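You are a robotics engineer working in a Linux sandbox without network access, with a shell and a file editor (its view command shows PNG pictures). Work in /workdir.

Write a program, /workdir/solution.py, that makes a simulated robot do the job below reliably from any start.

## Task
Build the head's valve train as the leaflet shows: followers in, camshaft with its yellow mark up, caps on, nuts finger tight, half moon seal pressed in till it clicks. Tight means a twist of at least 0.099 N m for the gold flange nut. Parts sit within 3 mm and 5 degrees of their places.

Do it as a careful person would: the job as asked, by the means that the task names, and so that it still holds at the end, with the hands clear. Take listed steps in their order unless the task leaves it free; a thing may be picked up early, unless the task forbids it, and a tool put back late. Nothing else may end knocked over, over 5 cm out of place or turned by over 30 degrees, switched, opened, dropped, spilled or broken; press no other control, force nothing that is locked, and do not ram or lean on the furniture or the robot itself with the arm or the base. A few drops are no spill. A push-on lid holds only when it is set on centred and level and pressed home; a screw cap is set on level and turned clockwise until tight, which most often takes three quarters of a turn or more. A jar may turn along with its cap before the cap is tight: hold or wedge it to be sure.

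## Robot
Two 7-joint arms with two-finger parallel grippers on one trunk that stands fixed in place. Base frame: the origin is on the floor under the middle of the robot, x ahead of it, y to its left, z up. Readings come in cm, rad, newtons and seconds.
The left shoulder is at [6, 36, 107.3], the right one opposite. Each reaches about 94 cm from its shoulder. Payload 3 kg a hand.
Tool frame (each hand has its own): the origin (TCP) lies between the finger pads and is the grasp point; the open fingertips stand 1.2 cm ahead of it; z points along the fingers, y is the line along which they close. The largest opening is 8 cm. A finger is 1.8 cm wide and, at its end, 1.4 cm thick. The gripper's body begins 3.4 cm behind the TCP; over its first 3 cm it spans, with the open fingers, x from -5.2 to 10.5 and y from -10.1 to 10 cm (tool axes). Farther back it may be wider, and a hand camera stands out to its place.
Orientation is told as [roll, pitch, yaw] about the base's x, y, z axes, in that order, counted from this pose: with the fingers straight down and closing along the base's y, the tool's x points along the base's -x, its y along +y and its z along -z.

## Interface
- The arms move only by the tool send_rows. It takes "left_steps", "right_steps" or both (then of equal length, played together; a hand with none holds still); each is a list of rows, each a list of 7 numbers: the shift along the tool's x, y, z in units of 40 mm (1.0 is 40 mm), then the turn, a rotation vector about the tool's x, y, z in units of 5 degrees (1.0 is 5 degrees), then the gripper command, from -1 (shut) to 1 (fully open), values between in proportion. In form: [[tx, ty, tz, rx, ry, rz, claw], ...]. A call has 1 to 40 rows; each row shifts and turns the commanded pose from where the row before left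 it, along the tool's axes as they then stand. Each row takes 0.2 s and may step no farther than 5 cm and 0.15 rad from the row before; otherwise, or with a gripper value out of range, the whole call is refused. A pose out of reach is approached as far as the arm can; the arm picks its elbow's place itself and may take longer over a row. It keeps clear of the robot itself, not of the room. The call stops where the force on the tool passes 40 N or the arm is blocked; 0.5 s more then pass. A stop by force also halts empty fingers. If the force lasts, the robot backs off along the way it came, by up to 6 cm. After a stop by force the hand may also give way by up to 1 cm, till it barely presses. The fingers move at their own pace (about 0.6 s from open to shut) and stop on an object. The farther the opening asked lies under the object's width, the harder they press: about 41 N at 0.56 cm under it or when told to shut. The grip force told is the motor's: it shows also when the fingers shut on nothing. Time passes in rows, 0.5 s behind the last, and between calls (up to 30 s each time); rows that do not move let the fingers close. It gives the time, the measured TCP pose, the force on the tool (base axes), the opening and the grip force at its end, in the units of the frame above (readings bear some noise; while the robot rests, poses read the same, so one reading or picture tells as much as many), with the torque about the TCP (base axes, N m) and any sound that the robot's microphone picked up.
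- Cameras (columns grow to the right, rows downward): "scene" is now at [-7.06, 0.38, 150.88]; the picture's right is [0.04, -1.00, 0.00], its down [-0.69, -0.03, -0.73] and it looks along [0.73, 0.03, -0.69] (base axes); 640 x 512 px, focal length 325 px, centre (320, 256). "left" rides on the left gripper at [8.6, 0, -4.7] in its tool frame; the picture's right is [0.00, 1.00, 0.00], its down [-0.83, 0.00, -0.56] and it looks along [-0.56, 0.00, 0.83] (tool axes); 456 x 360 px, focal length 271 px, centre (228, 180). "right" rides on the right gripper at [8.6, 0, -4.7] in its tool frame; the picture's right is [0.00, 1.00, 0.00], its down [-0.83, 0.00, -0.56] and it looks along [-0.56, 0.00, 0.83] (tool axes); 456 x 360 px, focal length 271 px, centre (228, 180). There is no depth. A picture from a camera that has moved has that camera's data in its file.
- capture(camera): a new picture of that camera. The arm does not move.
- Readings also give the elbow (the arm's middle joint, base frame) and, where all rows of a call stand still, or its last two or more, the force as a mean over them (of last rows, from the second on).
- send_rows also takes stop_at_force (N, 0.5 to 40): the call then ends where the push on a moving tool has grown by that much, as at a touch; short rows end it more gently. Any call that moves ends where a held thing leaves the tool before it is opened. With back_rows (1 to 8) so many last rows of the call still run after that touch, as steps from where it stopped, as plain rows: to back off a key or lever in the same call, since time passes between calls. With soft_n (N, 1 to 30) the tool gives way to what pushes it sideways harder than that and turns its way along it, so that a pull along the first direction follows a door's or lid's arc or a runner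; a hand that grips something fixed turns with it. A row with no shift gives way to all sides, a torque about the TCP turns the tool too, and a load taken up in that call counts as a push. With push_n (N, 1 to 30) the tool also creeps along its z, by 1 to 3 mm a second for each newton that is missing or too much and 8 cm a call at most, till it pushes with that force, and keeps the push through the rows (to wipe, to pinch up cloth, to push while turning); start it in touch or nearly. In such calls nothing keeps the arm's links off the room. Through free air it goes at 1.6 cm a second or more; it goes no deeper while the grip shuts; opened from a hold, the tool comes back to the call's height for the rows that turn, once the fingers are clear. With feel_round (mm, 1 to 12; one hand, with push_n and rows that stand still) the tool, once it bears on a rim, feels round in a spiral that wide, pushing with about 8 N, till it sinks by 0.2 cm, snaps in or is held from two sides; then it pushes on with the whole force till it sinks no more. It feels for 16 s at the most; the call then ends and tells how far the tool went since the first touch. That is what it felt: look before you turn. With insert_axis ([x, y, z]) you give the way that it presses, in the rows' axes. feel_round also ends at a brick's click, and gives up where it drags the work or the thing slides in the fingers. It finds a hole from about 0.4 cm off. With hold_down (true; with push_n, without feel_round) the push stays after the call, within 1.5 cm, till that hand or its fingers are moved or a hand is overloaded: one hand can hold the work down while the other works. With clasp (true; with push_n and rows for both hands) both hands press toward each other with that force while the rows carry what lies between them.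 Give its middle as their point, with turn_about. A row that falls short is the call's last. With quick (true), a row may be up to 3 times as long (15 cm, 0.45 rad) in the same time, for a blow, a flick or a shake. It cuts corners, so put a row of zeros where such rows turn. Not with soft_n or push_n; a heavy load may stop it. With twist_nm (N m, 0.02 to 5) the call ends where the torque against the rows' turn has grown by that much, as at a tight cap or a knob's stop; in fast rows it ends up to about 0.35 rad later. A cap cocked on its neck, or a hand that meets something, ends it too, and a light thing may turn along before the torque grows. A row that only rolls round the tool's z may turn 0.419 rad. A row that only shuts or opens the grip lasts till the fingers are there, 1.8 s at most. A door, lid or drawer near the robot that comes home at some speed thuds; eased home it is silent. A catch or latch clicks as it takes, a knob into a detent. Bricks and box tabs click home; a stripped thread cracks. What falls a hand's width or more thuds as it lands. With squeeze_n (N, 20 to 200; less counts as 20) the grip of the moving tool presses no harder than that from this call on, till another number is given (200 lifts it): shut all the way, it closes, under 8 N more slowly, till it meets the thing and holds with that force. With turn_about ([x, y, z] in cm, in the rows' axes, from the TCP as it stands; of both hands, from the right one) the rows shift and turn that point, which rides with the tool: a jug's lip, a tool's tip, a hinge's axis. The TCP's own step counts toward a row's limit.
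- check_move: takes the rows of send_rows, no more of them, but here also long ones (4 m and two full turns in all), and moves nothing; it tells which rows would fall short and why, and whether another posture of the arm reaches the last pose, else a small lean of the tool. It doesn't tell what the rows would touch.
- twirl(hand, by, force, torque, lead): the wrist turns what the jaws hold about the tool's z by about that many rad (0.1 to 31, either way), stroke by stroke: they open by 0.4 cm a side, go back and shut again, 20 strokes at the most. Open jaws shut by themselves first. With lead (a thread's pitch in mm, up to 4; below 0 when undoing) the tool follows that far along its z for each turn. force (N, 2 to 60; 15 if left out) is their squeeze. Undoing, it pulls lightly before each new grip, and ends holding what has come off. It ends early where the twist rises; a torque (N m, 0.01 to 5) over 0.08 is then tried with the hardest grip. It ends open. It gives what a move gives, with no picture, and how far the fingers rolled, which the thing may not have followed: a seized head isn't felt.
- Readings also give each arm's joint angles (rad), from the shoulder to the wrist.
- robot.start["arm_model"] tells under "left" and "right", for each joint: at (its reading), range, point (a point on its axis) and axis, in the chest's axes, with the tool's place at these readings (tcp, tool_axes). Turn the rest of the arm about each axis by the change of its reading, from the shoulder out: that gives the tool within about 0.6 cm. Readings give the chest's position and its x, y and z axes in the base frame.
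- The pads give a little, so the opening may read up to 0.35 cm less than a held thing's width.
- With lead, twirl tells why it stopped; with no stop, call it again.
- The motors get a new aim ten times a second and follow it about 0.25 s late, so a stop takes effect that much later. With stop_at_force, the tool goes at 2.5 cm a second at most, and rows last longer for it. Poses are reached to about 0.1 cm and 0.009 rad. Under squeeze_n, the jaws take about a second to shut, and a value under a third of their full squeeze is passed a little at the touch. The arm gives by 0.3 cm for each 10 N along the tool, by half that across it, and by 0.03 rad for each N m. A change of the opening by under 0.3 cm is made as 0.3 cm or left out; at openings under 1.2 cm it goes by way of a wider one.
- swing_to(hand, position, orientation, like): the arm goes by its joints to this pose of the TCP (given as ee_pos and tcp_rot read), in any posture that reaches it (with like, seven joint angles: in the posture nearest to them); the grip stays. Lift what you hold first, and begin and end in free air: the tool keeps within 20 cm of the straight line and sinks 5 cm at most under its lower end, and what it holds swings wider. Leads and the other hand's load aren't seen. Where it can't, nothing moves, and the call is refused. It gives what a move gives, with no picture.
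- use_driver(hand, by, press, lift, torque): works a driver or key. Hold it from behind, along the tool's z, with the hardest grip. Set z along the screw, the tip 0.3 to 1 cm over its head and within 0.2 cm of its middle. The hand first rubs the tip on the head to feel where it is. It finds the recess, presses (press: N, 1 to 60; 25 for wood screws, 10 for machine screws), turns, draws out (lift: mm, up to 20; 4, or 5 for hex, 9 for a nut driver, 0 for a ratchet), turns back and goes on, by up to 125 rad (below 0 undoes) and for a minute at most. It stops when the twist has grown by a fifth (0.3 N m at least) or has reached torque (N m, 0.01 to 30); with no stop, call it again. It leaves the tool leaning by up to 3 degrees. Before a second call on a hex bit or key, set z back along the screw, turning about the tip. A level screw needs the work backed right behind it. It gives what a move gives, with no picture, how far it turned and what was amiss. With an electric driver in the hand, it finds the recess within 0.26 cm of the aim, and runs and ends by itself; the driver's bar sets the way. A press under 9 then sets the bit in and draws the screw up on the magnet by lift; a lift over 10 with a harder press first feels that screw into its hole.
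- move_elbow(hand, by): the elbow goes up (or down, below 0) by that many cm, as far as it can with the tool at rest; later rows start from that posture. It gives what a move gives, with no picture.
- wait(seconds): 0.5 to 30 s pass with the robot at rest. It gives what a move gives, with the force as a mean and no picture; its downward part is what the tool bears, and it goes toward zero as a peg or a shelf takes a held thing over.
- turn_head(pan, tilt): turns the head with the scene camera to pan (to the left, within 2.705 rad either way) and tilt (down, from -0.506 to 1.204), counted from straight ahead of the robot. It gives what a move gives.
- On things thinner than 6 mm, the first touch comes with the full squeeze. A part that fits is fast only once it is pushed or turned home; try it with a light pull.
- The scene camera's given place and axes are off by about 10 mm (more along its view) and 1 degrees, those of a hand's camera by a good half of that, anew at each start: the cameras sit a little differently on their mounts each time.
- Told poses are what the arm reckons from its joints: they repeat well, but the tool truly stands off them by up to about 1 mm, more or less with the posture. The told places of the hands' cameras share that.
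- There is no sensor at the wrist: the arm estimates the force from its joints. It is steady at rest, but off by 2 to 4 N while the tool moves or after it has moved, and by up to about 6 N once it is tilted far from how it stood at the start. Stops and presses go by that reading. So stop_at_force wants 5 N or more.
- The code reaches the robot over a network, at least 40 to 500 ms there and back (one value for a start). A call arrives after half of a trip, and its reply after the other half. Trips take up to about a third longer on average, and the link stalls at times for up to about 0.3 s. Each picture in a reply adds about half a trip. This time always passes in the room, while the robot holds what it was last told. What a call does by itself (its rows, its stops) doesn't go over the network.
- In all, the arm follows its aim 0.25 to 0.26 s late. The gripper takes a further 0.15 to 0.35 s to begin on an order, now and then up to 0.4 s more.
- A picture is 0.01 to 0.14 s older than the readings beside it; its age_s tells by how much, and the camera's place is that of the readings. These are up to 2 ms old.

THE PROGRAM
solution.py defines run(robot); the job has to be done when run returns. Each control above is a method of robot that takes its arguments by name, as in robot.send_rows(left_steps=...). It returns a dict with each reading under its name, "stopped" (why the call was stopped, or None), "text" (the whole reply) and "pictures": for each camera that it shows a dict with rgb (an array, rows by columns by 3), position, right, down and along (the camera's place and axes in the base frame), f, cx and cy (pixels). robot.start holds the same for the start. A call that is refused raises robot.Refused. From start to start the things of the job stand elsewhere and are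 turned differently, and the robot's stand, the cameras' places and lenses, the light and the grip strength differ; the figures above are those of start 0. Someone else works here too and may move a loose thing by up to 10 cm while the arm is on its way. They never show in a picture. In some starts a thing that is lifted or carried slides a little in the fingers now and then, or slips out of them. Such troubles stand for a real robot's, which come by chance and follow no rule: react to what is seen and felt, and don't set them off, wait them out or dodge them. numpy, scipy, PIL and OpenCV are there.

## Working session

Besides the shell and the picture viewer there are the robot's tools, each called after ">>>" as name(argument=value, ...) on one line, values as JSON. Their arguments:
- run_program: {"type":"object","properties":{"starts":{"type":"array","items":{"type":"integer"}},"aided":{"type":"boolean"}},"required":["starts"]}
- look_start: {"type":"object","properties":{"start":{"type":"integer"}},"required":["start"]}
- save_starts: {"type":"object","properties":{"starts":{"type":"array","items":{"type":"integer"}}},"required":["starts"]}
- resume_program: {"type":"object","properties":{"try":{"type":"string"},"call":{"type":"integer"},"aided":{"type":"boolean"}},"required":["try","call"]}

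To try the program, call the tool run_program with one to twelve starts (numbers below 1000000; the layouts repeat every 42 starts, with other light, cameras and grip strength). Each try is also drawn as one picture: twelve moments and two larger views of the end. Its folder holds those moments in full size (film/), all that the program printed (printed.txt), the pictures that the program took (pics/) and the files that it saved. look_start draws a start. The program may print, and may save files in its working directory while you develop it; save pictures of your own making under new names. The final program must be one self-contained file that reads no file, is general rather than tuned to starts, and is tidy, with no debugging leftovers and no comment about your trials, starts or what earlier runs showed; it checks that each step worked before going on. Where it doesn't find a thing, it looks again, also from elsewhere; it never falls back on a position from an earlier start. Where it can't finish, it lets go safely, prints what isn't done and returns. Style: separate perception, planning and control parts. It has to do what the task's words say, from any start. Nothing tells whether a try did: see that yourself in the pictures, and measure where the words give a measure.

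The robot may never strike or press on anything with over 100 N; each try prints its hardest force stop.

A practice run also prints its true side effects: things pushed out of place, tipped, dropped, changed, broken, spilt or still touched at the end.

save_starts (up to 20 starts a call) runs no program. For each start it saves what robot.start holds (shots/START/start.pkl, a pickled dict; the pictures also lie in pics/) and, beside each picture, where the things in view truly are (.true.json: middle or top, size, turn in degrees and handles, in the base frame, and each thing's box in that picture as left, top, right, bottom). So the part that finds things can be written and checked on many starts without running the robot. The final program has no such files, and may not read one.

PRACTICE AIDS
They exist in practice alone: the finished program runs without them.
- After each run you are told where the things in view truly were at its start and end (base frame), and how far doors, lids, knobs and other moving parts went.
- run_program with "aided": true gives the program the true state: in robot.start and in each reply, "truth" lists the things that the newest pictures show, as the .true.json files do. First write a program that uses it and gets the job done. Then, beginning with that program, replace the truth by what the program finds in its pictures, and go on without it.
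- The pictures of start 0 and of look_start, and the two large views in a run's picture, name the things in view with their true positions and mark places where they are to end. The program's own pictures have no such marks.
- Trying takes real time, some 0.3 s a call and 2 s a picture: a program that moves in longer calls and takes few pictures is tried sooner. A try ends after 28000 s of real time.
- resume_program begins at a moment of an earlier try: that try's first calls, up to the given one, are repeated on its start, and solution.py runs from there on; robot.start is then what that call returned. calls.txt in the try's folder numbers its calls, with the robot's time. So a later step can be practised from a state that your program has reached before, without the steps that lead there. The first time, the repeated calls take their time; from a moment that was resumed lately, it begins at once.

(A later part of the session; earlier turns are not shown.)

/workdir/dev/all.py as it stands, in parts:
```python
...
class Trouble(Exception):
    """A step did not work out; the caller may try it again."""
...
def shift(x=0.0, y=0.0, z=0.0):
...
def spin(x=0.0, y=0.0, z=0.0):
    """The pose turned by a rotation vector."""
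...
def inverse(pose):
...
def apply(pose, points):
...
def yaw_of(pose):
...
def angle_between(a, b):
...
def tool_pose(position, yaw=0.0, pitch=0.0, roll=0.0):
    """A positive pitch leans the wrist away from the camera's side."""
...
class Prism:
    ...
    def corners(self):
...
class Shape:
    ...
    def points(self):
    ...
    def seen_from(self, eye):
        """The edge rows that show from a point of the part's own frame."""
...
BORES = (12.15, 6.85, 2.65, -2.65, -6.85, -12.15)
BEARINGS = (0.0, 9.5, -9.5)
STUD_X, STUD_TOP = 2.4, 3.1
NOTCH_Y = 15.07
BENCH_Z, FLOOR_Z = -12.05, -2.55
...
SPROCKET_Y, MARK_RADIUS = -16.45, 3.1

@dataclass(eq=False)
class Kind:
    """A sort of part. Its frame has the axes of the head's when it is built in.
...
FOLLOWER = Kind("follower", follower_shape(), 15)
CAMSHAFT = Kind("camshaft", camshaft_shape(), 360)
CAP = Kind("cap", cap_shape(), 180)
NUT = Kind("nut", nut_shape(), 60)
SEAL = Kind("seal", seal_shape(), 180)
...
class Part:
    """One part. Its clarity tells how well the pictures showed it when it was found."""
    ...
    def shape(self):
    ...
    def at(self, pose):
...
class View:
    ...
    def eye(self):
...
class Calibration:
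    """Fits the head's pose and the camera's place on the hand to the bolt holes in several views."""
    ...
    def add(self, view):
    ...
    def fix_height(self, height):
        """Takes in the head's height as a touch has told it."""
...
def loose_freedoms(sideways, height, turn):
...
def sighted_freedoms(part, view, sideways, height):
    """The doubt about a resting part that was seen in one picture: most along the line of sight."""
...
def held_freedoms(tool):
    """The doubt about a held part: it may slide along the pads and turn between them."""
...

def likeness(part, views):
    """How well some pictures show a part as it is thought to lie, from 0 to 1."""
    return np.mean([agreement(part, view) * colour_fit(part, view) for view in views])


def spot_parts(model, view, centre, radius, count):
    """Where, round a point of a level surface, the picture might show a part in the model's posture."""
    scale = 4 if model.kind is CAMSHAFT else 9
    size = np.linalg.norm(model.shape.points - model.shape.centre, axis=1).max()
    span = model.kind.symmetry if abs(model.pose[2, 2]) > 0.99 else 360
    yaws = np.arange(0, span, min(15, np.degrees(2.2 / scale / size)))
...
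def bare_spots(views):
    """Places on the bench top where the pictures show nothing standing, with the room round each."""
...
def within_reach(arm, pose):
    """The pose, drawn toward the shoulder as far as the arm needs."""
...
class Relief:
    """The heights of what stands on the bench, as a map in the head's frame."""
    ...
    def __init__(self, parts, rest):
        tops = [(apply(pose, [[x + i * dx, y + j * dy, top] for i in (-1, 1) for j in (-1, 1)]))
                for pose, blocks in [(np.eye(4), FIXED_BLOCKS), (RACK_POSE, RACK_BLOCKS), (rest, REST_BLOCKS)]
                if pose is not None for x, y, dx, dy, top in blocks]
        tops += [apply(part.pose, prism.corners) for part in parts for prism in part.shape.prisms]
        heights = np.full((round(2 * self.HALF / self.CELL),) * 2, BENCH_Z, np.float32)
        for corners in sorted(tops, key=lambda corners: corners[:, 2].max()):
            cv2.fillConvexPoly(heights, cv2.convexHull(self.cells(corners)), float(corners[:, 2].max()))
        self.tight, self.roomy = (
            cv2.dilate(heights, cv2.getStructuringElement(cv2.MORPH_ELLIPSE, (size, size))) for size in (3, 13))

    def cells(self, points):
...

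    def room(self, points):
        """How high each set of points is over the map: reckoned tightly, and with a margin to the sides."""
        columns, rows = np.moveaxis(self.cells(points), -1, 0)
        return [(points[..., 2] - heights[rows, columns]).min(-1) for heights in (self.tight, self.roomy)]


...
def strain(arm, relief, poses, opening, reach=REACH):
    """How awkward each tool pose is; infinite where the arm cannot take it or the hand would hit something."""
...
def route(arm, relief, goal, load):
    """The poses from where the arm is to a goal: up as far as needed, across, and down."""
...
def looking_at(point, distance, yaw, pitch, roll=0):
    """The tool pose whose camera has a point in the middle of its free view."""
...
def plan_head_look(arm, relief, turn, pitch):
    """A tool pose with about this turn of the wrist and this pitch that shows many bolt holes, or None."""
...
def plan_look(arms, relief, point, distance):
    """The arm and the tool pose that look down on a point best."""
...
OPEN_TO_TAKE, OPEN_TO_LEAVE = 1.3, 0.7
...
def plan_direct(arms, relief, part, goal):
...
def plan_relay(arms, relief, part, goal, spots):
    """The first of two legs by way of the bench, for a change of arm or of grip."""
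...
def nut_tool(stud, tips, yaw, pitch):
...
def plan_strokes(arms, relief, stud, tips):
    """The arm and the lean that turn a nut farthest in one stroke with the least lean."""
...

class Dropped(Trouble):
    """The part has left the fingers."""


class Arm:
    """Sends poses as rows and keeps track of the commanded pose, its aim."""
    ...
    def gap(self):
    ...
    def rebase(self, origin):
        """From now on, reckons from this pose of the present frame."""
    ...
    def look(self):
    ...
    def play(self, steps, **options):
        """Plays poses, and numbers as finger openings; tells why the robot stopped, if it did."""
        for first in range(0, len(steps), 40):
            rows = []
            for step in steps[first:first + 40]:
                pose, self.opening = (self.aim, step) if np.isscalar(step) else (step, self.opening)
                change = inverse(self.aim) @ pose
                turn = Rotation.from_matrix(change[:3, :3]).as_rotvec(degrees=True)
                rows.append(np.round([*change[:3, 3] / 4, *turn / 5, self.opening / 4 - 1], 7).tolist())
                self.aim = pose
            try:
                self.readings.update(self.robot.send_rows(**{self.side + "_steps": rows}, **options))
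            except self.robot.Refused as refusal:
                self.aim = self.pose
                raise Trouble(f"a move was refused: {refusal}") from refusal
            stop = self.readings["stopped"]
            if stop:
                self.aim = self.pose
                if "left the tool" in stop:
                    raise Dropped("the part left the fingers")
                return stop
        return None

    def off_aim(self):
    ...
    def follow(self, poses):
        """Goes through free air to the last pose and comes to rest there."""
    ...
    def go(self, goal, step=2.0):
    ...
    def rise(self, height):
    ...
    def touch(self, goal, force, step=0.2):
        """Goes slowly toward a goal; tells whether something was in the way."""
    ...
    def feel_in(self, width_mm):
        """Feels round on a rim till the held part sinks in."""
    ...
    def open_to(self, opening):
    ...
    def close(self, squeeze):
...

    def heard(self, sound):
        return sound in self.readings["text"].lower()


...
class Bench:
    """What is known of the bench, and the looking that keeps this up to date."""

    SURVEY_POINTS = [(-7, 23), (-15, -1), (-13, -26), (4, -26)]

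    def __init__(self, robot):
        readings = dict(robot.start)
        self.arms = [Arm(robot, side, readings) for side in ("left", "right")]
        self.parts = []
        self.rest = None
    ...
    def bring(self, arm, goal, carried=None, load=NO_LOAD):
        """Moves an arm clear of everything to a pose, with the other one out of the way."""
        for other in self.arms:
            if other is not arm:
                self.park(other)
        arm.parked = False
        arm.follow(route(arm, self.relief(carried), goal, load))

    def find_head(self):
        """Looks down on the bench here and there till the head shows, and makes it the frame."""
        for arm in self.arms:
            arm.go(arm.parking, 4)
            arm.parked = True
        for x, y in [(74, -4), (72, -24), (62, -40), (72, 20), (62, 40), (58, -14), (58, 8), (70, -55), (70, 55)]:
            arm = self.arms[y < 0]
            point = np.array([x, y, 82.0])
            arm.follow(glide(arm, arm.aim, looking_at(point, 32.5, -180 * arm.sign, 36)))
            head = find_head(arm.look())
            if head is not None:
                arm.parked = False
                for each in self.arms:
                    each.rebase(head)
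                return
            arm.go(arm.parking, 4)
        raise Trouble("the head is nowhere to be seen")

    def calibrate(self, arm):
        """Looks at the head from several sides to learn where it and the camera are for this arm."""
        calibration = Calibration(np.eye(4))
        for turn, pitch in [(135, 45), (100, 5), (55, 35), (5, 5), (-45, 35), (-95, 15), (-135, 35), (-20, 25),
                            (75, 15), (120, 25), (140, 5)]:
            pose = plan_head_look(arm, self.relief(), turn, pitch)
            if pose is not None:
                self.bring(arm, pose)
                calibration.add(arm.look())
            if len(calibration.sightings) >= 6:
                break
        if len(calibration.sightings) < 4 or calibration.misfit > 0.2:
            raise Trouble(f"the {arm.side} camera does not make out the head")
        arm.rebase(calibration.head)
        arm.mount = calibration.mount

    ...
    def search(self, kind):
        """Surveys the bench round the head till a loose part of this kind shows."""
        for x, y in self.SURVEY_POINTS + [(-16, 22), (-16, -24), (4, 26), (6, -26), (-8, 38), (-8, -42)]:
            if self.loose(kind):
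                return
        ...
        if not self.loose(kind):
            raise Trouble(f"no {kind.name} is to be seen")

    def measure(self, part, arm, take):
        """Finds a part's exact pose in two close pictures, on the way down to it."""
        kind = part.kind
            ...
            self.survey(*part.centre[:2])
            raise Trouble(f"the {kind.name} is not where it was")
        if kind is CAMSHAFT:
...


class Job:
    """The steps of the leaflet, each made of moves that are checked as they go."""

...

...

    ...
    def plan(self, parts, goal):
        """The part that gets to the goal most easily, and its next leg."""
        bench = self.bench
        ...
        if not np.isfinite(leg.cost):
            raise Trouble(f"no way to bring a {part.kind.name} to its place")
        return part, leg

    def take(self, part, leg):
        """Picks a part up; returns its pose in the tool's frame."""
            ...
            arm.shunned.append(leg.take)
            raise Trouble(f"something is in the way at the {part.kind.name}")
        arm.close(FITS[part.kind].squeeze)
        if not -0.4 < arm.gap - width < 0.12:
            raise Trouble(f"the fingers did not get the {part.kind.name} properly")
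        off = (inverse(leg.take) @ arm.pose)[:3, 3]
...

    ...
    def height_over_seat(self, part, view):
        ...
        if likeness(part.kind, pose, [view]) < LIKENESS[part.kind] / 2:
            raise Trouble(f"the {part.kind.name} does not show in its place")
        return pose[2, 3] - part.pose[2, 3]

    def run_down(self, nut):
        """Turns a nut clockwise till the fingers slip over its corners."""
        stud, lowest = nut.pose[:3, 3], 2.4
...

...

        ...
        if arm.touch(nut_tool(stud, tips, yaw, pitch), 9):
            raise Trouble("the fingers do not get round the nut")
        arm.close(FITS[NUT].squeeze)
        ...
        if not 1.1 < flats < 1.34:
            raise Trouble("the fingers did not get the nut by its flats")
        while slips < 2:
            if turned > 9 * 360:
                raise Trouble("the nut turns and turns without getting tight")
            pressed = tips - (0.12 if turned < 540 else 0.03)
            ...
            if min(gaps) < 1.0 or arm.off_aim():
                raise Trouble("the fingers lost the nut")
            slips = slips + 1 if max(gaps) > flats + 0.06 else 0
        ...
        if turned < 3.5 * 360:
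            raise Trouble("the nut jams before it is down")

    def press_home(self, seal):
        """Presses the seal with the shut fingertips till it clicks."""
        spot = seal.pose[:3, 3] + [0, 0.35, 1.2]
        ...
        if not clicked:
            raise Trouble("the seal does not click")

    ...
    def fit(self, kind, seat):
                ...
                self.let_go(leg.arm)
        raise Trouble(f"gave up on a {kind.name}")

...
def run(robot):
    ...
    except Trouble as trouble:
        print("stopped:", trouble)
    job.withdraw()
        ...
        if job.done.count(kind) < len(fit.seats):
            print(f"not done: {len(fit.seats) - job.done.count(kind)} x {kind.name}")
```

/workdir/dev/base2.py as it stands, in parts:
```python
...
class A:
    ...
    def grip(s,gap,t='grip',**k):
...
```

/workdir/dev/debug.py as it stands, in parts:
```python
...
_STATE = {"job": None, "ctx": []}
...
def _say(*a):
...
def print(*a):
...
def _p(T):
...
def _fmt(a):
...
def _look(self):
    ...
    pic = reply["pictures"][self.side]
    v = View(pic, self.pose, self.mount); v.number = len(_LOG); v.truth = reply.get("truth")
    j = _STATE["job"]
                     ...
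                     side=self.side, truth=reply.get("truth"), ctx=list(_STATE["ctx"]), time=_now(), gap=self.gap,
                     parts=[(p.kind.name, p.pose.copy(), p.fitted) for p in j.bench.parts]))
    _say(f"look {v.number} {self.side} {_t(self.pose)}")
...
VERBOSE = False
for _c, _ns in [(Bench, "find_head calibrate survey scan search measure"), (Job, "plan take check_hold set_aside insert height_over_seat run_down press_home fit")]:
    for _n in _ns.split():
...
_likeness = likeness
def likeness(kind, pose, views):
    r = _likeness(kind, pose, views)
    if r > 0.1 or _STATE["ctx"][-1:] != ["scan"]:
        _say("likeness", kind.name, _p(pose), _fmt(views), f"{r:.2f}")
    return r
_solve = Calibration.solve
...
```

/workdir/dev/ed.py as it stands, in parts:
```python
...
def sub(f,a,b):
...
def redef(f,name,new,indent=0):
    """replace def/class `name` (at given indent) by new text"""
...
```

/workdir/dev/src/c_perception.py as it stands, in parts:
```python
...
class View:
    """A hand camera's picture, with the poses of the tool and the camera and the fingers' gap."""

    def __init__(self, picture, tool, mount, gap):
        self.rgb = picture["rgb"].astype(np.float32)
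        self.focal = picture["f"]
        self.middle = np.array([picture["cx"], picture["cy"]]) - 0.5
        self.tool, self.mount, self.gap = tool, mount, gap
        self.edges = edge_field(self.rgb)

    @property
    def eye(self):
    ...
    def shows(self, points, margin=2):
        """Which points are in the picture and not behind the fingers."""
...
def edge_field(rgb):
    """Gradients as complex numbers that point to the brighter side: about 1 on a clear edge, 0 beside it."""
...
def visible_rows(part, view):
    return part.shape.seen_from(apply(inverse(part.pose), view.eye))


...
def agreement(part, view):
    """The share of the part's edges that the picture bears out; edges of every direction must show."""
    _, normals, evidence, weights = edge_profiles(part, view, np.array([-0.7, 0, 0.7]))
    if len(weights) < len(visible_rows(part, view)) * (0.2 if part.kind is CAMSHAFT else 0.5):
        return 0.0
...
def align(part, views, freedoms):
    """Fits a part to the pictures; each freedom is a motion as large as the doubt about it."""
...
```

```bash
cd /workdir && python - <<'EOF'
exec(open('/workdir/dev/ed.py').read())
sub('e_','''        self.tight, self.roomy = (
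            cv2.dilate(heights, cv2.getStructuringElement(cv2.MORPH_ELLIPSE, (size, size))) for size in (3, 13))
''','''        self.lean = cv2.erode(heights, np.ones((3, 3), np.uint8))
        self.tight, self.roomy = (
            cv2.dilate(heights, cv2.getStructuringElement(cv2.MORPH_ELLIPSE, (size, size))) for size in (3, 13))
''')
sub('e_','''    def room(self, points):''','''    def hides(self, points, eye):
        """Which points lie in or behind something, as seen from the eye."""
        rays = points[..., None, :] + np.linspace(0, 0.9, 60)[:, None] ** 2 * (eye - points[..., None, :])
        columns, rows = np.moveaxis(self.cells(rays), -1, 0)
        return np.any(rays[..., 2] < self.lean[rows, columns] - 0.25, -1)

    def room(self, points):''')
sub('c_','''        self.edges = edge_field(self.rgb)
''','''        self.edges = edge_field(self.rgb)
        self.relief = None
''')
sub('c_','''    """A hand camera's picture, with the poses of the tool and the camera and the fingers' gap."""
''','''    """A hand camera's picture, with the poses of the tool and the camera and the fingers' gap.

    With a relief, what that hides is left out when a part is fitted to the picture.
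    """
''')
sub('c_','''    return part.shape.seen_from(apply(inverse(part.pose), view.eye))
''','''    rows = part.shape.seen_from(apply(inverse(part.pose), view.eye))
    return rows if view.relief is None else rows[~view.relief.hides(apply(part.pose, rows[:, 0]), view.eye)]
''')
sub('c_',"    if len(weights) < len(visible_rows(part, view)) * (0.2 if part.kind is CAMSHAFT else 0.5):","    if len(weights) < 20 + len(visible_rows(part, view)) * (0.15 if part.kind is CAMSHAFT else 0.3):")
sub('e_','''@dataclass
class Grip:''','''def tips_on(point, yaw, pitch):
    """The tool pose in which the lowest edge of the shut fingers lies on a point."""
    tool = tool_pose((0, 0, 0), yaw, pitch)
    return shift(*point - apply(tool, [-0.9 * np.sign(pitch), 0, 1.2])) @ tool


def plan_press(arms, relief, points, yaws):
    """The arm and the tool pose that set the shut fingers on one of some points most squarely."""
    choices = list(itertools.product(points, yaws, (0, -8, 8, -15, 15, -22, 22)))
    poses = np.array([tips_on(np.array(point), yaw, pitch) for point, yaw, pitch in choices])
    leans = np.array([abs(pitch) for _, _, pitch in choices])
    costs = np.array([strain(arm, relief, shift(z=0.4) @ poses, 0) + leans / 5 + arm.parked for arm in arms])
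    if not np.isfinite(costs.min()):
        raise Trouble("no fingertip gets to that place")
    side, best = np.unravel_index(costs.argmin(), costs.shape)
    return arms[side], poses[best]


@dataclass
class Grip:''')
sub('f_','''    def heard(self, sound):''','''    def press(self, pose, depth, force):
        """Presses down over a pose and lifts off again; returns how far above it the tool stopped, and the sounds."""
        self.go(shift(z=depth[0]) @ pose)
        self.touch(shift(z=depth[1]) @ pose, force, 0.1)
        height, told = self.pose[2, 3] - pose[2, 3], self.readings["text"]
        self.go(shift(z=depth[0]) @ pose)
        return height, told

    def heard(self, sound):''')
redef('f_','heard','',4)
EOF
cat > dev/src/g_job.py <<'EOF'


# ============================================================================
# The job
# ============================================================================

@dataclass
class Fit:
    """How a kind of part goes in.

    Over its seat, it meets the head at one height, is safely inside below another and is let go at a third.
    """

    seats: list
    meets: float
    inside: float
    let_go: float
    squeeze: float


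FITS = {
    FOLLOWER: Fit([shift(0, y, -4.35) for y in sorted(BORES)], 1.75, 1.5, 1.3, 60),
    CAMSHAFT: Fit([shift()], 1.5, 0.25, 0.0, 60),
    CAP: Fit([shift(0, y, 0) for y in BEARINGS], 3.1, 2.5, 1.1, 60),
    NUT: Fit([shift(x, y, 2) for y in BEARINGS for x in (-STUD_X, STUD_X)], 1.1, 0.92, 0.7, 60),
    SEAL: Fit([shift(0, NOTCH_Y, 0)], 0.9, 0.72, 0.6, 25),
}
LIKENESS = {FOLLOWER: 0.36, CAMSHAFT: 0.16, CAP: 0.45, NUT: 0.28, SEAL: 0.18}
NO_LOAD = np.zeros((0, 3))


class Bench:
    """What is known of the bench, and the looking that keeps this up to date."""

    LOOK_FIRST = {FOLLOWER: (-7, 23), CAMSHAFT: (-15, -1), NUT: (-14, -26), CAP: (-4, -26), SEAL: (5, -26)}
    LOOK_NEXT = [(-16, 20), (3, 26), (-16, 9), (-16, -12), (-8, -38), (4, -38)]

    def __init__(self, robot):
        readings = dict(robot.start)
        self.arms = [Arm(robot, side, readings) for side in ("left", "right")]
        self.parts = []
        self.rest = None
        self.surveys = []
        self.mistaken = []

    def relief(self, without=None):
        return Relief([part for part in self.parts if part is not without], self.rest)

    def loose(self, kind):
        return [part for part in self.parts if part.kind is kind and not part.fitted]

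    def missing(self, kind):
        return len(FITS[kind].seats) - sum(part.kind is kind for part in self.parts)

    def park(self, arm):
        if not arm.parked:
            arm.follow(route(arm, self.relief(), arm.parking, NO_LOAD))
            arm.parked = True

    def bring(self, arm, goal, carried=None, load=NO_LOAD):
        """Moves an arm clear of everything to a pose, with the other one out of the way."""
        for other in self.arms:
            if other is not arm:
                self.park(other)
        arm.parked = False
        arm.follow(route(arm, self.relief(carried), goal, load))

    def find_head(self):
        """Looks down on the bench here and there till the head shows, and makes it the frame."""
        for arm in self.arms:
            arm.go(arm.parking, 4)
            arm.parked = True
        for x, y in [(74, -4), (74, -17), (66, -34), (74, 9), (72, 24), (62, 40), (58, -14), (58, 8), (66, -52)]:
            arm = self.arms[y < 0]
            arm.go(looking_at(np.array([x, y, 82.0]), 32.5, -180 * arm.sign, 36), 4)
            head = find_head(arm.look())
            if head is not None:
                arm.parked = False
                for each in self.arms:
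                    each.rebase(head)
                return
            arm.go(arm.parking, 4)
        raise Trouble("the head is nowhere to be seen")

    def calibrate(self, arm):
        """Looks at the head from several sides and touches its wall, to learn where it and the camera are."""
        calibration = Calibration()
        for turn, pitch in [(135, 45), (100, 5), (55, 35), (5, 5), (-45, 35), (-95, 15), (-135, 35), (-20, 25),
                            (75, 15), (120, 25), (140, 5)]:
            pose = plan_head_look(arm, self.relief(), turn, pitch)
            if pose is not None:
                self.bring(arm, pose)
                calibration.add(arm.look())
            if len(calibration.sightings) >= 6:
                break
        if len(calibration.sightings) < 4 or calibration.misfit > 0.2:
            raise Trouble(f"the {arm.side} camera does not make out the head")
        _, pose = plan_press([arm], self.relief(), [(-5.85, y, 0) for y in (-13, -4.75, 4.75, 13)], range(0, 360, 30))
        arm.close(20)
        self.bring(arm, calibration.head @ shift(z=2.5) @ pose)
        height, _ = arm.press(calibration.head @ pose, (0.9, -0.9), 6)
        if abs(height) < 0.6:
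            calibration.fix_height(calibration.head[2, 3] + height)
        arm.rebase(calibration.head)
        arm.mount = calibration.mount
        arm.opening = 8.0

    def overlook(self, point, distance):
        arm, pose = plan_look(self.arms, self.relief(), point, distance)
        arm.opening = 8.0
        self.bring(arm, pose)
        return arm.look()

    def survey(self, kind, x, y):
        """Looks down on a patch of the bench and notes the loose parts of a kind on it anew."""
        centre = np.array([x, y, BENCH_Z + (1.1 if kind is CAMSHAFT else 0.6)])
        view = self.overlook(centre, 27)
        self.surveys.append(view)
        self.parts = [part for part in self.parts if part not in self.loose(kind)
                      or np.linalg.norm((part.centre - centre)[:2]) > 17 or not view.shows(part.centre, 20)]
        for model in [Part(kind, np.eye(4), cradled) for cradled in ((True, False) if kind is SEAL else (False,))]:
            if self.missing(kind):
                self.scan(model, view, centre)
        if self.rest is None and self.loose(CAMSHAFT):
            self.rest = self.loose(CAMSHAFT)[0].pose

    def scan(self, model, view, centre):
        """Notes the parts in the model's posture that a picture shows, the clearest first."""
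        kind = model.kind
        found = spot_parts(model, view, centre, 18, 3 if kind is CAMSHAFT else 6 + 2 * self.missing(kind))
        found = [align(part, [view], sighted_freedoms(part, view, 0.3, 0.7)) for part in found]
        for part in found:
            part.clarity = likeness(part, [view])
        for part in sorted(found, key=lambda part: -part.clarity):
            mistakes = sum(other.kind is kind and np.linalg.norm(part.centre - other.centre) < 1 for other in self.mistaken)
            if self.missing(kind) and part.clarity > LIKENESS[kind] and mistakes < 2 and self.has_room(part, view):
                self.parts.append(part)

    def has_room(self, part, view):
        """Whether a part can be there, or would lie in or behind something else."""
        relief = Relief(self.parts, None if part.kind is CAMSHAFT else self.rest)
        inner = apply(part.pose, part.shape.centre + 0.7 * (part.shape.points[::5] - part.shape.centre))
        return relief.hides(inner, view.eye).mean() < 0.15

    def search(self, kind, near=None):
        """Surveys the bench, from a likely place outward, till every part of a kind is accounted for."""
        near = self.LOOK_FIRST[kind] if near is None else tuple(near[:2])
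        places = {near, *self.LOOK_FIRST.values(), *self.LOOK_NEXT}
        for x, y in sorted(places, key=lambda place: np.hypot(*np.subtract(place, near))):
            if self.missing(kind):
                self.survey(kind, x, y)

    def measure(self, part, arm, take):
        """Finds a part's exact pose in two close pictures, on the way down to it."""
        kind = part.kind
        guesses = [part]
        if kind is CAMSHAFT:
            views = [self.overlook(apply(part.pose, [0, y, 0]), 19) for y in (3, -12)]
        else:
            views = []
            for height in (9, 3.5):
                self.bring(arm, within_reach(arm, shift(z=height) @ take))
                views.append(arm.look())
            guesses += spot_parts(part, views[0], np.r_[part.centre[:2], part.foot], 2, 1)
        guesses = [align(guess, views, sighted_freedoms(guess, views[0], 0.35, 1.1)) for guess in guesses]
        seen = max(guesses, key=lambda guess: likeness(guess, views))
        if min(likeness(seen, [view]) for view in views) < LIKENESS[kind]:
            self.mistaken.append(part)
            raise Lost(f"the {kind.name} is not where it was")
        part.pose = seen.pose
        if kind is CAMSHAFT:
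            part.pose = part.pose @ spin(y=mark_angle(part.pose, views[1]) or 0)

    def height_over_seat(self, part, seat, view):
        """How far a part stands over its seat in a picture, or None if it does not show there."""
        view.relief = self.relief(part)
        reach = FITS[part.kind].meets / 2
        seen = part.at(shift(0, 0, seat[2, 3] + reach - part.pose[2, 3]) @ part.pose)
        seen = align(seen, [view], loose_freedoms(0.08, reach + 0.3, 30 if part.kind is NUT else 1))
        return seen.pose[2, 3] - seat[2, 3] if likeness(seen, [view]) > 0.6 * LIKENESS[part.kind] else None


class Hold:
    """A part in an arm's fingers, with its pose in the tool's frame."""

    def __init__(self, arm, part, pose):
        self.arm, self.part = arm, part
        view = arm.look()
        along = np.r_[np.cross([0, 0, 0.6], arm.pose[:3, 1]), 0, 0, 0]
        self.pose = inverse(arm.pose) @ align(part.at(arm.pose @ pose), [view], [along]).pose
        self.looked = self.seen(self.pose, view, 1)[0]

    def seen(self, guess, view, doubt):
        part = align(self.part.at(view.tool @ guess), [view], doubt * np.array(held_freedoms(view.tool)))
        return inverse(view.tool) @ part.pose, agreement(part, view)

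    def check(self):
        """Looks whether the part has slid in the fingers since it was taken, and allows for that."""
        if self.arm.gap < 0.5:
            raise Lost(f"the {self.part.kind.name} is not in the fingers")
        view = self.arm.look()
        looked, _ = max((self.seen(self.looked, view, doubt) for doubt in (1, 2.5)), key=lambda fit: fit[1])
        slide = looked @ inverse(self.looked)
        centre = apply(self.pose, self.part.shape.centre)
        if np.linalg.norm(apply(slide, centre) - centre) > 0.08 or angle_between(slide[:3, 2], np.eye(3)[2]) > 2.5:
            self.pose, self.looked = slide @ self.pose, looked


class Job:
    """The steps of the leaflet, each made of moves that are checked as they go."""

    TRIES = 8

    def __init__(self, robot):
        self.bench = Bench(robot)
        self.arms = self.bench.arms
        self.done = []

    def prepare(self):
        bench = self.bench
        bench.find_head()
        for arm in sorted(self.arms, key=lambda arm: arm.parked):
            bench.calibrate(arm)
        for kind in (FOLLOWER, CAMSHAFT, CAP, NUT):
            bench.search(kind)

    def plan(self, parts, goal):
        """The part that gets to the goal most easily, and its next leg."""
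        bench = self.bench
        options = [(part, plan_direct(self.arms, bench.relief(part), part, goal)) for part in parts]
        part, leg = min(options, key=lambda option: option[1].cost)
        if leg.cost < 4 or (part.kind is CAMSHAFT and np.isfinite(leg.cost)):
            return part, leg
        spots = bare_spots(bench.surveys[-6:])
        for other in sorted(parts, key=lambda part: min(np.linalg.norm(part.centre - arm.shoulder) for arm in self.arms)):
            relay = plan_relay(self.arms, bench.relief(other), other, goal, spots)
            if relay is not None and relay.cost + 1 < leg.cost:
                return other, relay
        if not np.isfinite(leg.cost):
            raise Trouble(f"no way to bring a {part.kind.name} to its place")
        return part, leg

    def grasp(self, part, leg):
        """Closes the fingers on a part; returns its pose in the tool's frame."""
        arm, width = leg.arm, leg.grip.width
        arm.opening = min(8.0, width + OPEN_TO_TAKE)
        self.bench.bring(arm, shift(z=3.5) @ leg.take)
        arm.go(shift(z=2.6 if part.kind is CAMSHAFT else 1.4) @ leg.take)
        if arm.touch(leg.take, 9, 0.4) and arm.pose[2, 3] > leg.take[2, 3] + 0.2:
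            arm.shunned.append(leg.take)
            arm.rise(3)
            raise Lost(f"something is in the way at the {part.kind.name}")
        arm.close(FITS[part.kind].squeeze)
        if not -0.4 < arm.gap - width < 0.12:
            self.let_go(arm)
            raise Lost(f"the fingers did not get the {part.kind.name} properly")
        off = (inverse(leg.take) @ arm.pose)[:3, 3]
        return shift(-off[0], 0, -off[2]) @ inverse(leg.grip.pose)

    def let_go(self, arm):
        arm.open_to(arm.gap + OPEN_TO_LEAVE + 0.1)
        arm.rise(4.5)

    def carry(self, hold, place, above):
        """Brings a held part over a place; returns the tool's pose for leaving it there."""
        arm, part = hold.arm, hold.part
        load = apply(hold.pose, part.shape.points[::3])
        self.bench.bring(arm, shift(z=above) @ place @ inverse(hold.pose), part, load)
        hold.check()
        leave = place @ inverse(hold.pose)
        arm.go(shift(z=above - 0.4) @ leave)
        return leave

    def set_down(self, hold, place):
        """Lowers a held part onto whatever is under this place, and lets go."""
        arm = hold.arm
        leave = self.carry(hold, place, 2.2)
        arm.touch(shift(z=-0.6) @ leave, 6)
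        hold.part.pose = arm.pose @ hold.pose
        self.let_go(arm)

    def insert(self, hold, place):
        """Lowers a held part into its seat, feeling for the way in if it meets a rim, and lets go."""
        arm, kind = hold.arm, hold.part.kind
        fit = FITS[kind]
        for width_mm in (3, 4, 5):
            leave = self.carry(hold, place, fit.meets - fit.let_go + 1.0)
            arm.touch(shift(z=-0.25 * (kind in (NUT, CAMSHAFT))) @ leave, 12 if kind is CAMSHAFT else 6)
            if arm.pose[2, 3] - leave[2, 3] > fit.inside - fit.let_go:
                arm.feel_in(width_mm)
            if arm.pose[2, 3] - leave[2, 3] < fit.inside - fit.let_go:
                hold.part.pose = shift(z=-fit.let_go) @ place
                self.let_go(arm)
                return
        raise Trouble(f"the {kind.name} does not go in")

    def move(self, part, leg):
        """Takes a part along one leg; if it cannot be left at the end, it is put back."""
        held = self.grasp(part, leg)
        part.cradled = False
        hold = Hold(leg.arm, part, held)
        leg.arm.go(shift(z=1.6) @ leg.arm.aim, 0.6)
        try:
            (self.insert if leg.last else self.set_down)(hold, leg.leave @ inverse(leg.grip.pose))
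        except Lost:
            raise
        except Trouble:
            leg.arm.shunned.append(leg.leave)
            self.set_down(hold, part.pose)
            raise

    def deliver(self, kind, seat):
        """Gets some part of a kind into a seat, whatever happens to it on the way."""
        bench, goal = self.bench, shift(z=FITS[kind].let_go) @ seat
        for _ in range(self.TRIES):
            if not bench.loose(kind):
                bench.search(kind)
            if not bench.loose(kind):
                raise Trouble(f"no {kind.name} is to be seen")
            part, leg = self.plan(bench.loose(kind), goal)
            try:
                leg.arm.opening = min(8.0, leg.grip.width + OPEN_TO_TAKE + 1.5)
                bench.measure(part, leg.arm, leg.take)
                part, leg = self.plan([part], goal)
                self.move(part, leg)
                if leg.last:
                    return part, leg.arm
            except Lost as trouble:
                print(trouble)
                bench.parts.remove(part)
                bench.search(kind, leg.arm.pose[:2, 3])
            except Trouble as trouble:
                print(trouble)
        raise Trouble(f"gave up on a {kind.name}")

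    def push_down(self, part, seat, arm):
        """Checks that a part is down in its seat, and helps it down with a fingertip if it is not."""
        top = apply(seat, [0, 0, part.shape.points[:, 2].max()])
        for _ in range(3):
            height = self.bench.height_over_seat(part, seat, arm.look())
            if height is None:
                raise Trouble(f"the {part.kind.name} does not show in its place")
            if height < 0.3:
                return
            arm, pose = plan_press(self.arms, self.bench.relief(), [top + [0, 0, height]], range(0, 360, 30))
            arm.close(20)
            self.bench.bring(arm, shift(z=2) @ pose)
            arm.press(pose, (1, -height - 0.3), 12)
            arm.opening = 5.0
            arm.rise(4)
        raise Trouble(f"the {part.kind.name} does not go down into its seat")

    def true_up(self, camshaft):
        """Rolls the camshaft in its bearings till its mark is up."""
        for _ in range(6):
            view = self.bench.overlook(np.array([0, SPROCKET_Y + 3, 0]), 17)
            seen = align(camshaft.at(np.eye(4)), [view], loose_freedoms(0.3, 0.3, 0.5))
            roll = mark_angle(seen.pose, view)
            if agreement(seen, view) < 0.6 * LIKENESS[CAMSHAFT] or np.linalg.norm(seen.pose[:3, 3]) > 0.35:
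                raise Trouble("the camshaft does not lie in its bearings")
            if roll is not None and abs(roll) < 2.5:
                return
            turned = camshaft.at(spin(y=np.clip(25 if roll is None else roll, -25, 25)))
            leg = plan_direct(self.arms, self.bench.relief(camshaft), turned, np.eye(4))
            if not np.isfinite(leg.cost):
                break
            self.grasp(turned, leg)
            leg.arm.go(leg.leave)
            self.let_go(leg.arm)
        raise Trouble("the camshaft's mark is not up")

    def run_down(self, nut):
        """Turns a nut clockwise till the fingers slip over its corners."""
        stud, lowest = nut.pose[:3, 3], 2.4
        strokes = plan_strokes(self.arms, self.bench.relief(nut), stud, lowest)
        arm, pitch, last = strokes.arm, strokes.pitch, strokes.first - strokes.sweep
        step = 7.5 if pitch else 20

        def turning(start, end, tips):
            count = int(np.ceil(abs(end - start) / step - 1e-6))
            return [nut_tool(stud, tips, yaw, pitch) for yaw in np.linspace(start, end, count + 1)[1:]]

        yaw = strokes.first - (strokes.first - yaw_of(nut.pose)) % 60
        turned, tips, slips = 0.0, 3.0, 0
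        arm.opening = 2.3
        self.bench.bring(arm, nut_tool(stud, tips + 2, yaw, pitch))
        arm.go(nut_tool(stud, tips + 1, yaw, pitch))
        if arm.touch(nut_tool(stud, tips, yaw, pitch), 9):
            raise Trouble("the fingers do not get round the nut")
        arm.close(FITS[NUT].squeeze)
        flats, back = arm.gap, []
        if not 1.1 < flats < 1.34:
            raise Trouble("the fingers did not get the nut by its flats")
        while slips < 2:
            if turned > 9 * 360:
                raise Trouble("the nut turns and turns without getting tight")
            pressed = tips - (0.12 if turned < 540 else 0.03)
            halfway = max(last, yaw - 30)
            arm.play(back + [nut_tool(stud, pressed, yaw, pitch)] + turning(yaw, halfway, pressed))
            gaps = [arm.gap]
            arm.play(turning(halfway, last, pressed) + [nut_tool(stud, pressed, last, pitch)])
            gaps.append(arm.gap)
            if min(gaps) < 1.0 or arm.off_aim():
                raise Trouble("the fingers lost the nut")
            slips = slips + 1 if max(gaps) > flats + 0.06 else 0
            turned += 0 if slips else yaw - last
            tips, yaw = max(lowest, 3.0 - 0.125 * turned / 360), strokes.first
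            back = [2.2] + turning(last, yaw, pressed) + [nut_tool(stud, tips, yaw, pitch)] * 2 + [0.0]
        arm.open_to(2.3)
        arm.rise(3)
        if turned < 3.5 * 360:
            raise Trouble("the nut jams before it is down")

    def press_home(self, seal):
        """Presses the seal with the shut fingertips till it clicks."""
        arm, flush = plan_press(self.arms, self.bench.relief(), [seal.pose[:3, 3] + [0, 0.25, 0]], (90, -90))
        arm.close(20)
        self.bench.bring(arm, shift(z=2.5) @ flush)
        for force in (25, 38):
            _, told = arm.press(flush, (1.3, -1.3), force)
            if "click" in told:
                break
        arm.opening = 5.0
        arm.rise(4)
        if "click" not in told:
            raise Trouble("the seal does not click")

    def fit(self, kind, seat):
        part, arm = self.deliver(kind, seat)
        part.fitted = True
        if kind is CAMSHAFT:
            self.true_up(part)
        elif kind is NUT:
            self.run_down(part)
        elif kind is SEAL:
            self.press_home(part)
        else:
            self.push_down(part, seat, arm)

    def build(self):
        self.prepare()
        for kind, fit in FITS.items():
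            for seat in fit.seats:
                self.fit(kind, seat)
                self.done.append(kind)

    def withdraw(self):
        for arm in self.arms:
            self.bench.park(arm)


def run(robot):
    job = Job(robot)
    try:
        job.build()
    except Trouble as trouble:
        print("stopped:", trouble)
    job.withdraw()
    for kind, fit in FITS.items():
        if job.done.count(kind) < len(fit.seats):
            print(f"not done: {len(fit.seats) - job.done.count(kind)} x {kind.name}")
EOF
python - <<'EOF'
exec(open('/workdir/dev/ed.py').read())
sub('f_','''class Dropped(Trouble):
    """The part has left the fingers."""''','''class Lost(Trouble):
    """A part is not where it was thought to be, on the bench or in the fingers."""''')
sub('f_','raise Dropped(','raise Lost(')
s=open('/workdir/dev/debug.py').read()
s=s.replace("View(pic, self.pose, self.mount)","View(pic, self.pose, self.mount, self.gap)")
s=s.replace('''[(Bench, "find_head calibrate survey scan search measure"), (Job, "plan take check_hold set_aside insert height_over_seat run_down press_home fit")]''',
 '''[(Bench, "find_head calibrate survey search measure height_over_seat"), (Hold, "seen"), (Arm, "press"), (Job, "plan grasp set_down insert push_down true_up run_down press_home fit")]''')
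s=s.replace('''def likeness(kind, pose, views):
    r = _likeness(kind, pose, views)
    if r > 0.1 or _STATE["ctx"][-1:] != ["scan"]:
        _say("likeness", kind.name, _p(pose), _fmt(views), f"{r:.2f}")
    return r''','''def likeness(part, views):
    r = _likeness(part, views)
    if r > 0.7 * LIKENESS[part.kind] or _STATE["ctx"][-1:] != ["survey"]:
        _say("likeness", _fmt(part), _fmt(views), f"{r:.2f}")
    return r
_mark = mark_angle
def mark_angle(pose, view):
    r = _mark(pose, view)
    if _STATE["ctx"][-1:] == ["true_up"]: _say("mark", _p(pose), r)
    return r''')
s=s.replace("parts=[(p.kind.name, p.pose.copy(), p.fitted) for p in j.bench.parts]))","parts=[(p.kind.name, p.pose.copy(), p.fitted) for p in j.bench.parts], rest=j.bench.rest))")
open('/workdir/dev/debug.py','w').write(s)
EOF
cat > dev/plan_test.py <<'EOF'
exec(open('/workdir/dev/lib.py').read())
import time
class FakeRobot:
    start=None
def layout(s):
    T={}
    for f in glob.glob(f'/workdir/shots/{s}/pics/*.true.json'):
        for t in json.load(open(f))['things']: T[(t['name'],tuple(t['centre']))]=t
    return list(T.values())
HEADS={**{s:(79.54,-11) for s in (6,11,14,28,40,41)},7:(79.54,8.5),20:(79.54,-20),16:(66.54,-36)}
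def setup(s):
    r=FakeRobot(); r.start=pickle.load(open(f'/workdir/shots/{s}/start.pkl','rb'))
    job=Job(r); b=job.bench
    H={7:(79.54,9),20:(79.54,-21),16:(64.54,-36)}.get(s,HEADS.get(s,(79.54,-1)))
    o=shift(*H,84.05)
    for a in job.arms: a.rebase(o)
    things=layout(s); N={"cam follower":FOLLOWER,"new camshaft":CAMSHAFT,"cam cap":CAP,"gold flange nut":NUT}
    for t in things:
        if t['name'] in N:
            k=N[t['name']]; b.parts.append(Part(k,inverse(o)@shift(*t['centre'])@spin(z=t['yaw']+90)@shift(*-k.shape.centre)))
    return job,o
if __name__=='__main__':
  for s in map(int,sys.argv[1:]):
    job,o=setup(s); b=job.bench
    print(s,[len(b.loose(k)) for k in FITS],end=' ')
  print()
EOF
python dev/plan_test.py $(seq 0 41); python - <<'EOF'
exec(open('/workdir/dev/lib.py').read())
for s in (0,3,7,14,16,20):
    L=load(f'023_start{s}'); print(s,[(o[:3,3],round(yaw_of(o),2)) for o in L['origins']])
EOF
```

```text
0 [6, 1, 3, 6, 0] 1 [6, 1, 3, 6, 0] 2 [6, 1, 3, 6, 0] 3 [6, 1, 3, 6, 0] 4 [6, 1, 3, 6, 0] 5 [6, 1, 3, 6, 0] 6 [6, 1, 3, 6, 0] 7 [6, 1, 3, 6, 0] 8 [6, 1, 3, 6, 0] 9 [6, 1, 3, 6, 0] 10 [6, 1, 3, 6, 0] 11 [6, 1, 3, 6, 0] 12 [6, 1, 3, 6, 0] 13 [6, 1, 3, 6, 0] 14 [6, 1, 3, 6, 0] 15 [6, 1, 3, 6, 0] 16 [6, 1, 3, 6, 0] 17 [6, 1, 3, 6, 0] 18 [6, 1, 3, 6, 0] 19 [6, 1, 3, 6, 0] 20 [6, 1, 3, 6, 0] 21 [6, 1, 3, 6, 0] 22 [6, 1, 3, 6, 0] 23 [6, 1, 3, 6, 0] 24 [6, 1, 3, 6, 0] 25 [6, 1, 3, 6, 0] 26 [6, 1, 3, 6, 0] 27 [6, 1, 3, 6, 0] 28 [6, 1, 3, 6, 0] 29 [6, 1, 3, 6, 0] 30 [6, 1, 3, 6, 0] 31 [6, 1, 3, 6, 0] 32 [6, 1, 3, 6, 0] 33 [6, 1, 3, 6, 0] 34 [6, 1, 3, 6, 0] 35 [6, 1, 3, 6, 0] 36 [6, 1, 3, 6, 0] 37 [6, 1, 3, 6, 0] 38 [6, 1, 3, 6, 0] 39 [6, 1, 3, 6, 0] 40 [6, 1, 3, 6, 0] 41 [6, 1, 3, 6, 0] 
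0 [(array([79.489, -0.954, 83.998]), np.float64(0.19)), (array([79.475, -0.989, 84.033]), np.float64(0.14))]
3 [(array([79.497, -0.858, 83.97 ]), np.float64(0.07)), (array([79.48 , -1.025, 83.963]), np.float64(0.18))]
7 [(array([79.474,  8.994, 83.985]), np.float64(0.06)), (array([79.547,  9.046, 83.82 ]), np.float64(0.15))]
14 [(array([ 79.497, -10.983,  83.996]), np.float64(-0.01)), (array([ 79.495, -11.02 ,  83.963]), np.float64(0.03))]
16 [(array([ 64.54 , -35.948,  83.875]), np.float64(0.13)), (array([ 64.539, -36.118,  84.025]), np.float64(0.1))]
20 [(array([ 79.517, -21.009,  83.898]), np.float64(0.21)), (array([ 79.518, -20.972,  84.053]), np.float64(-0.04))]
```

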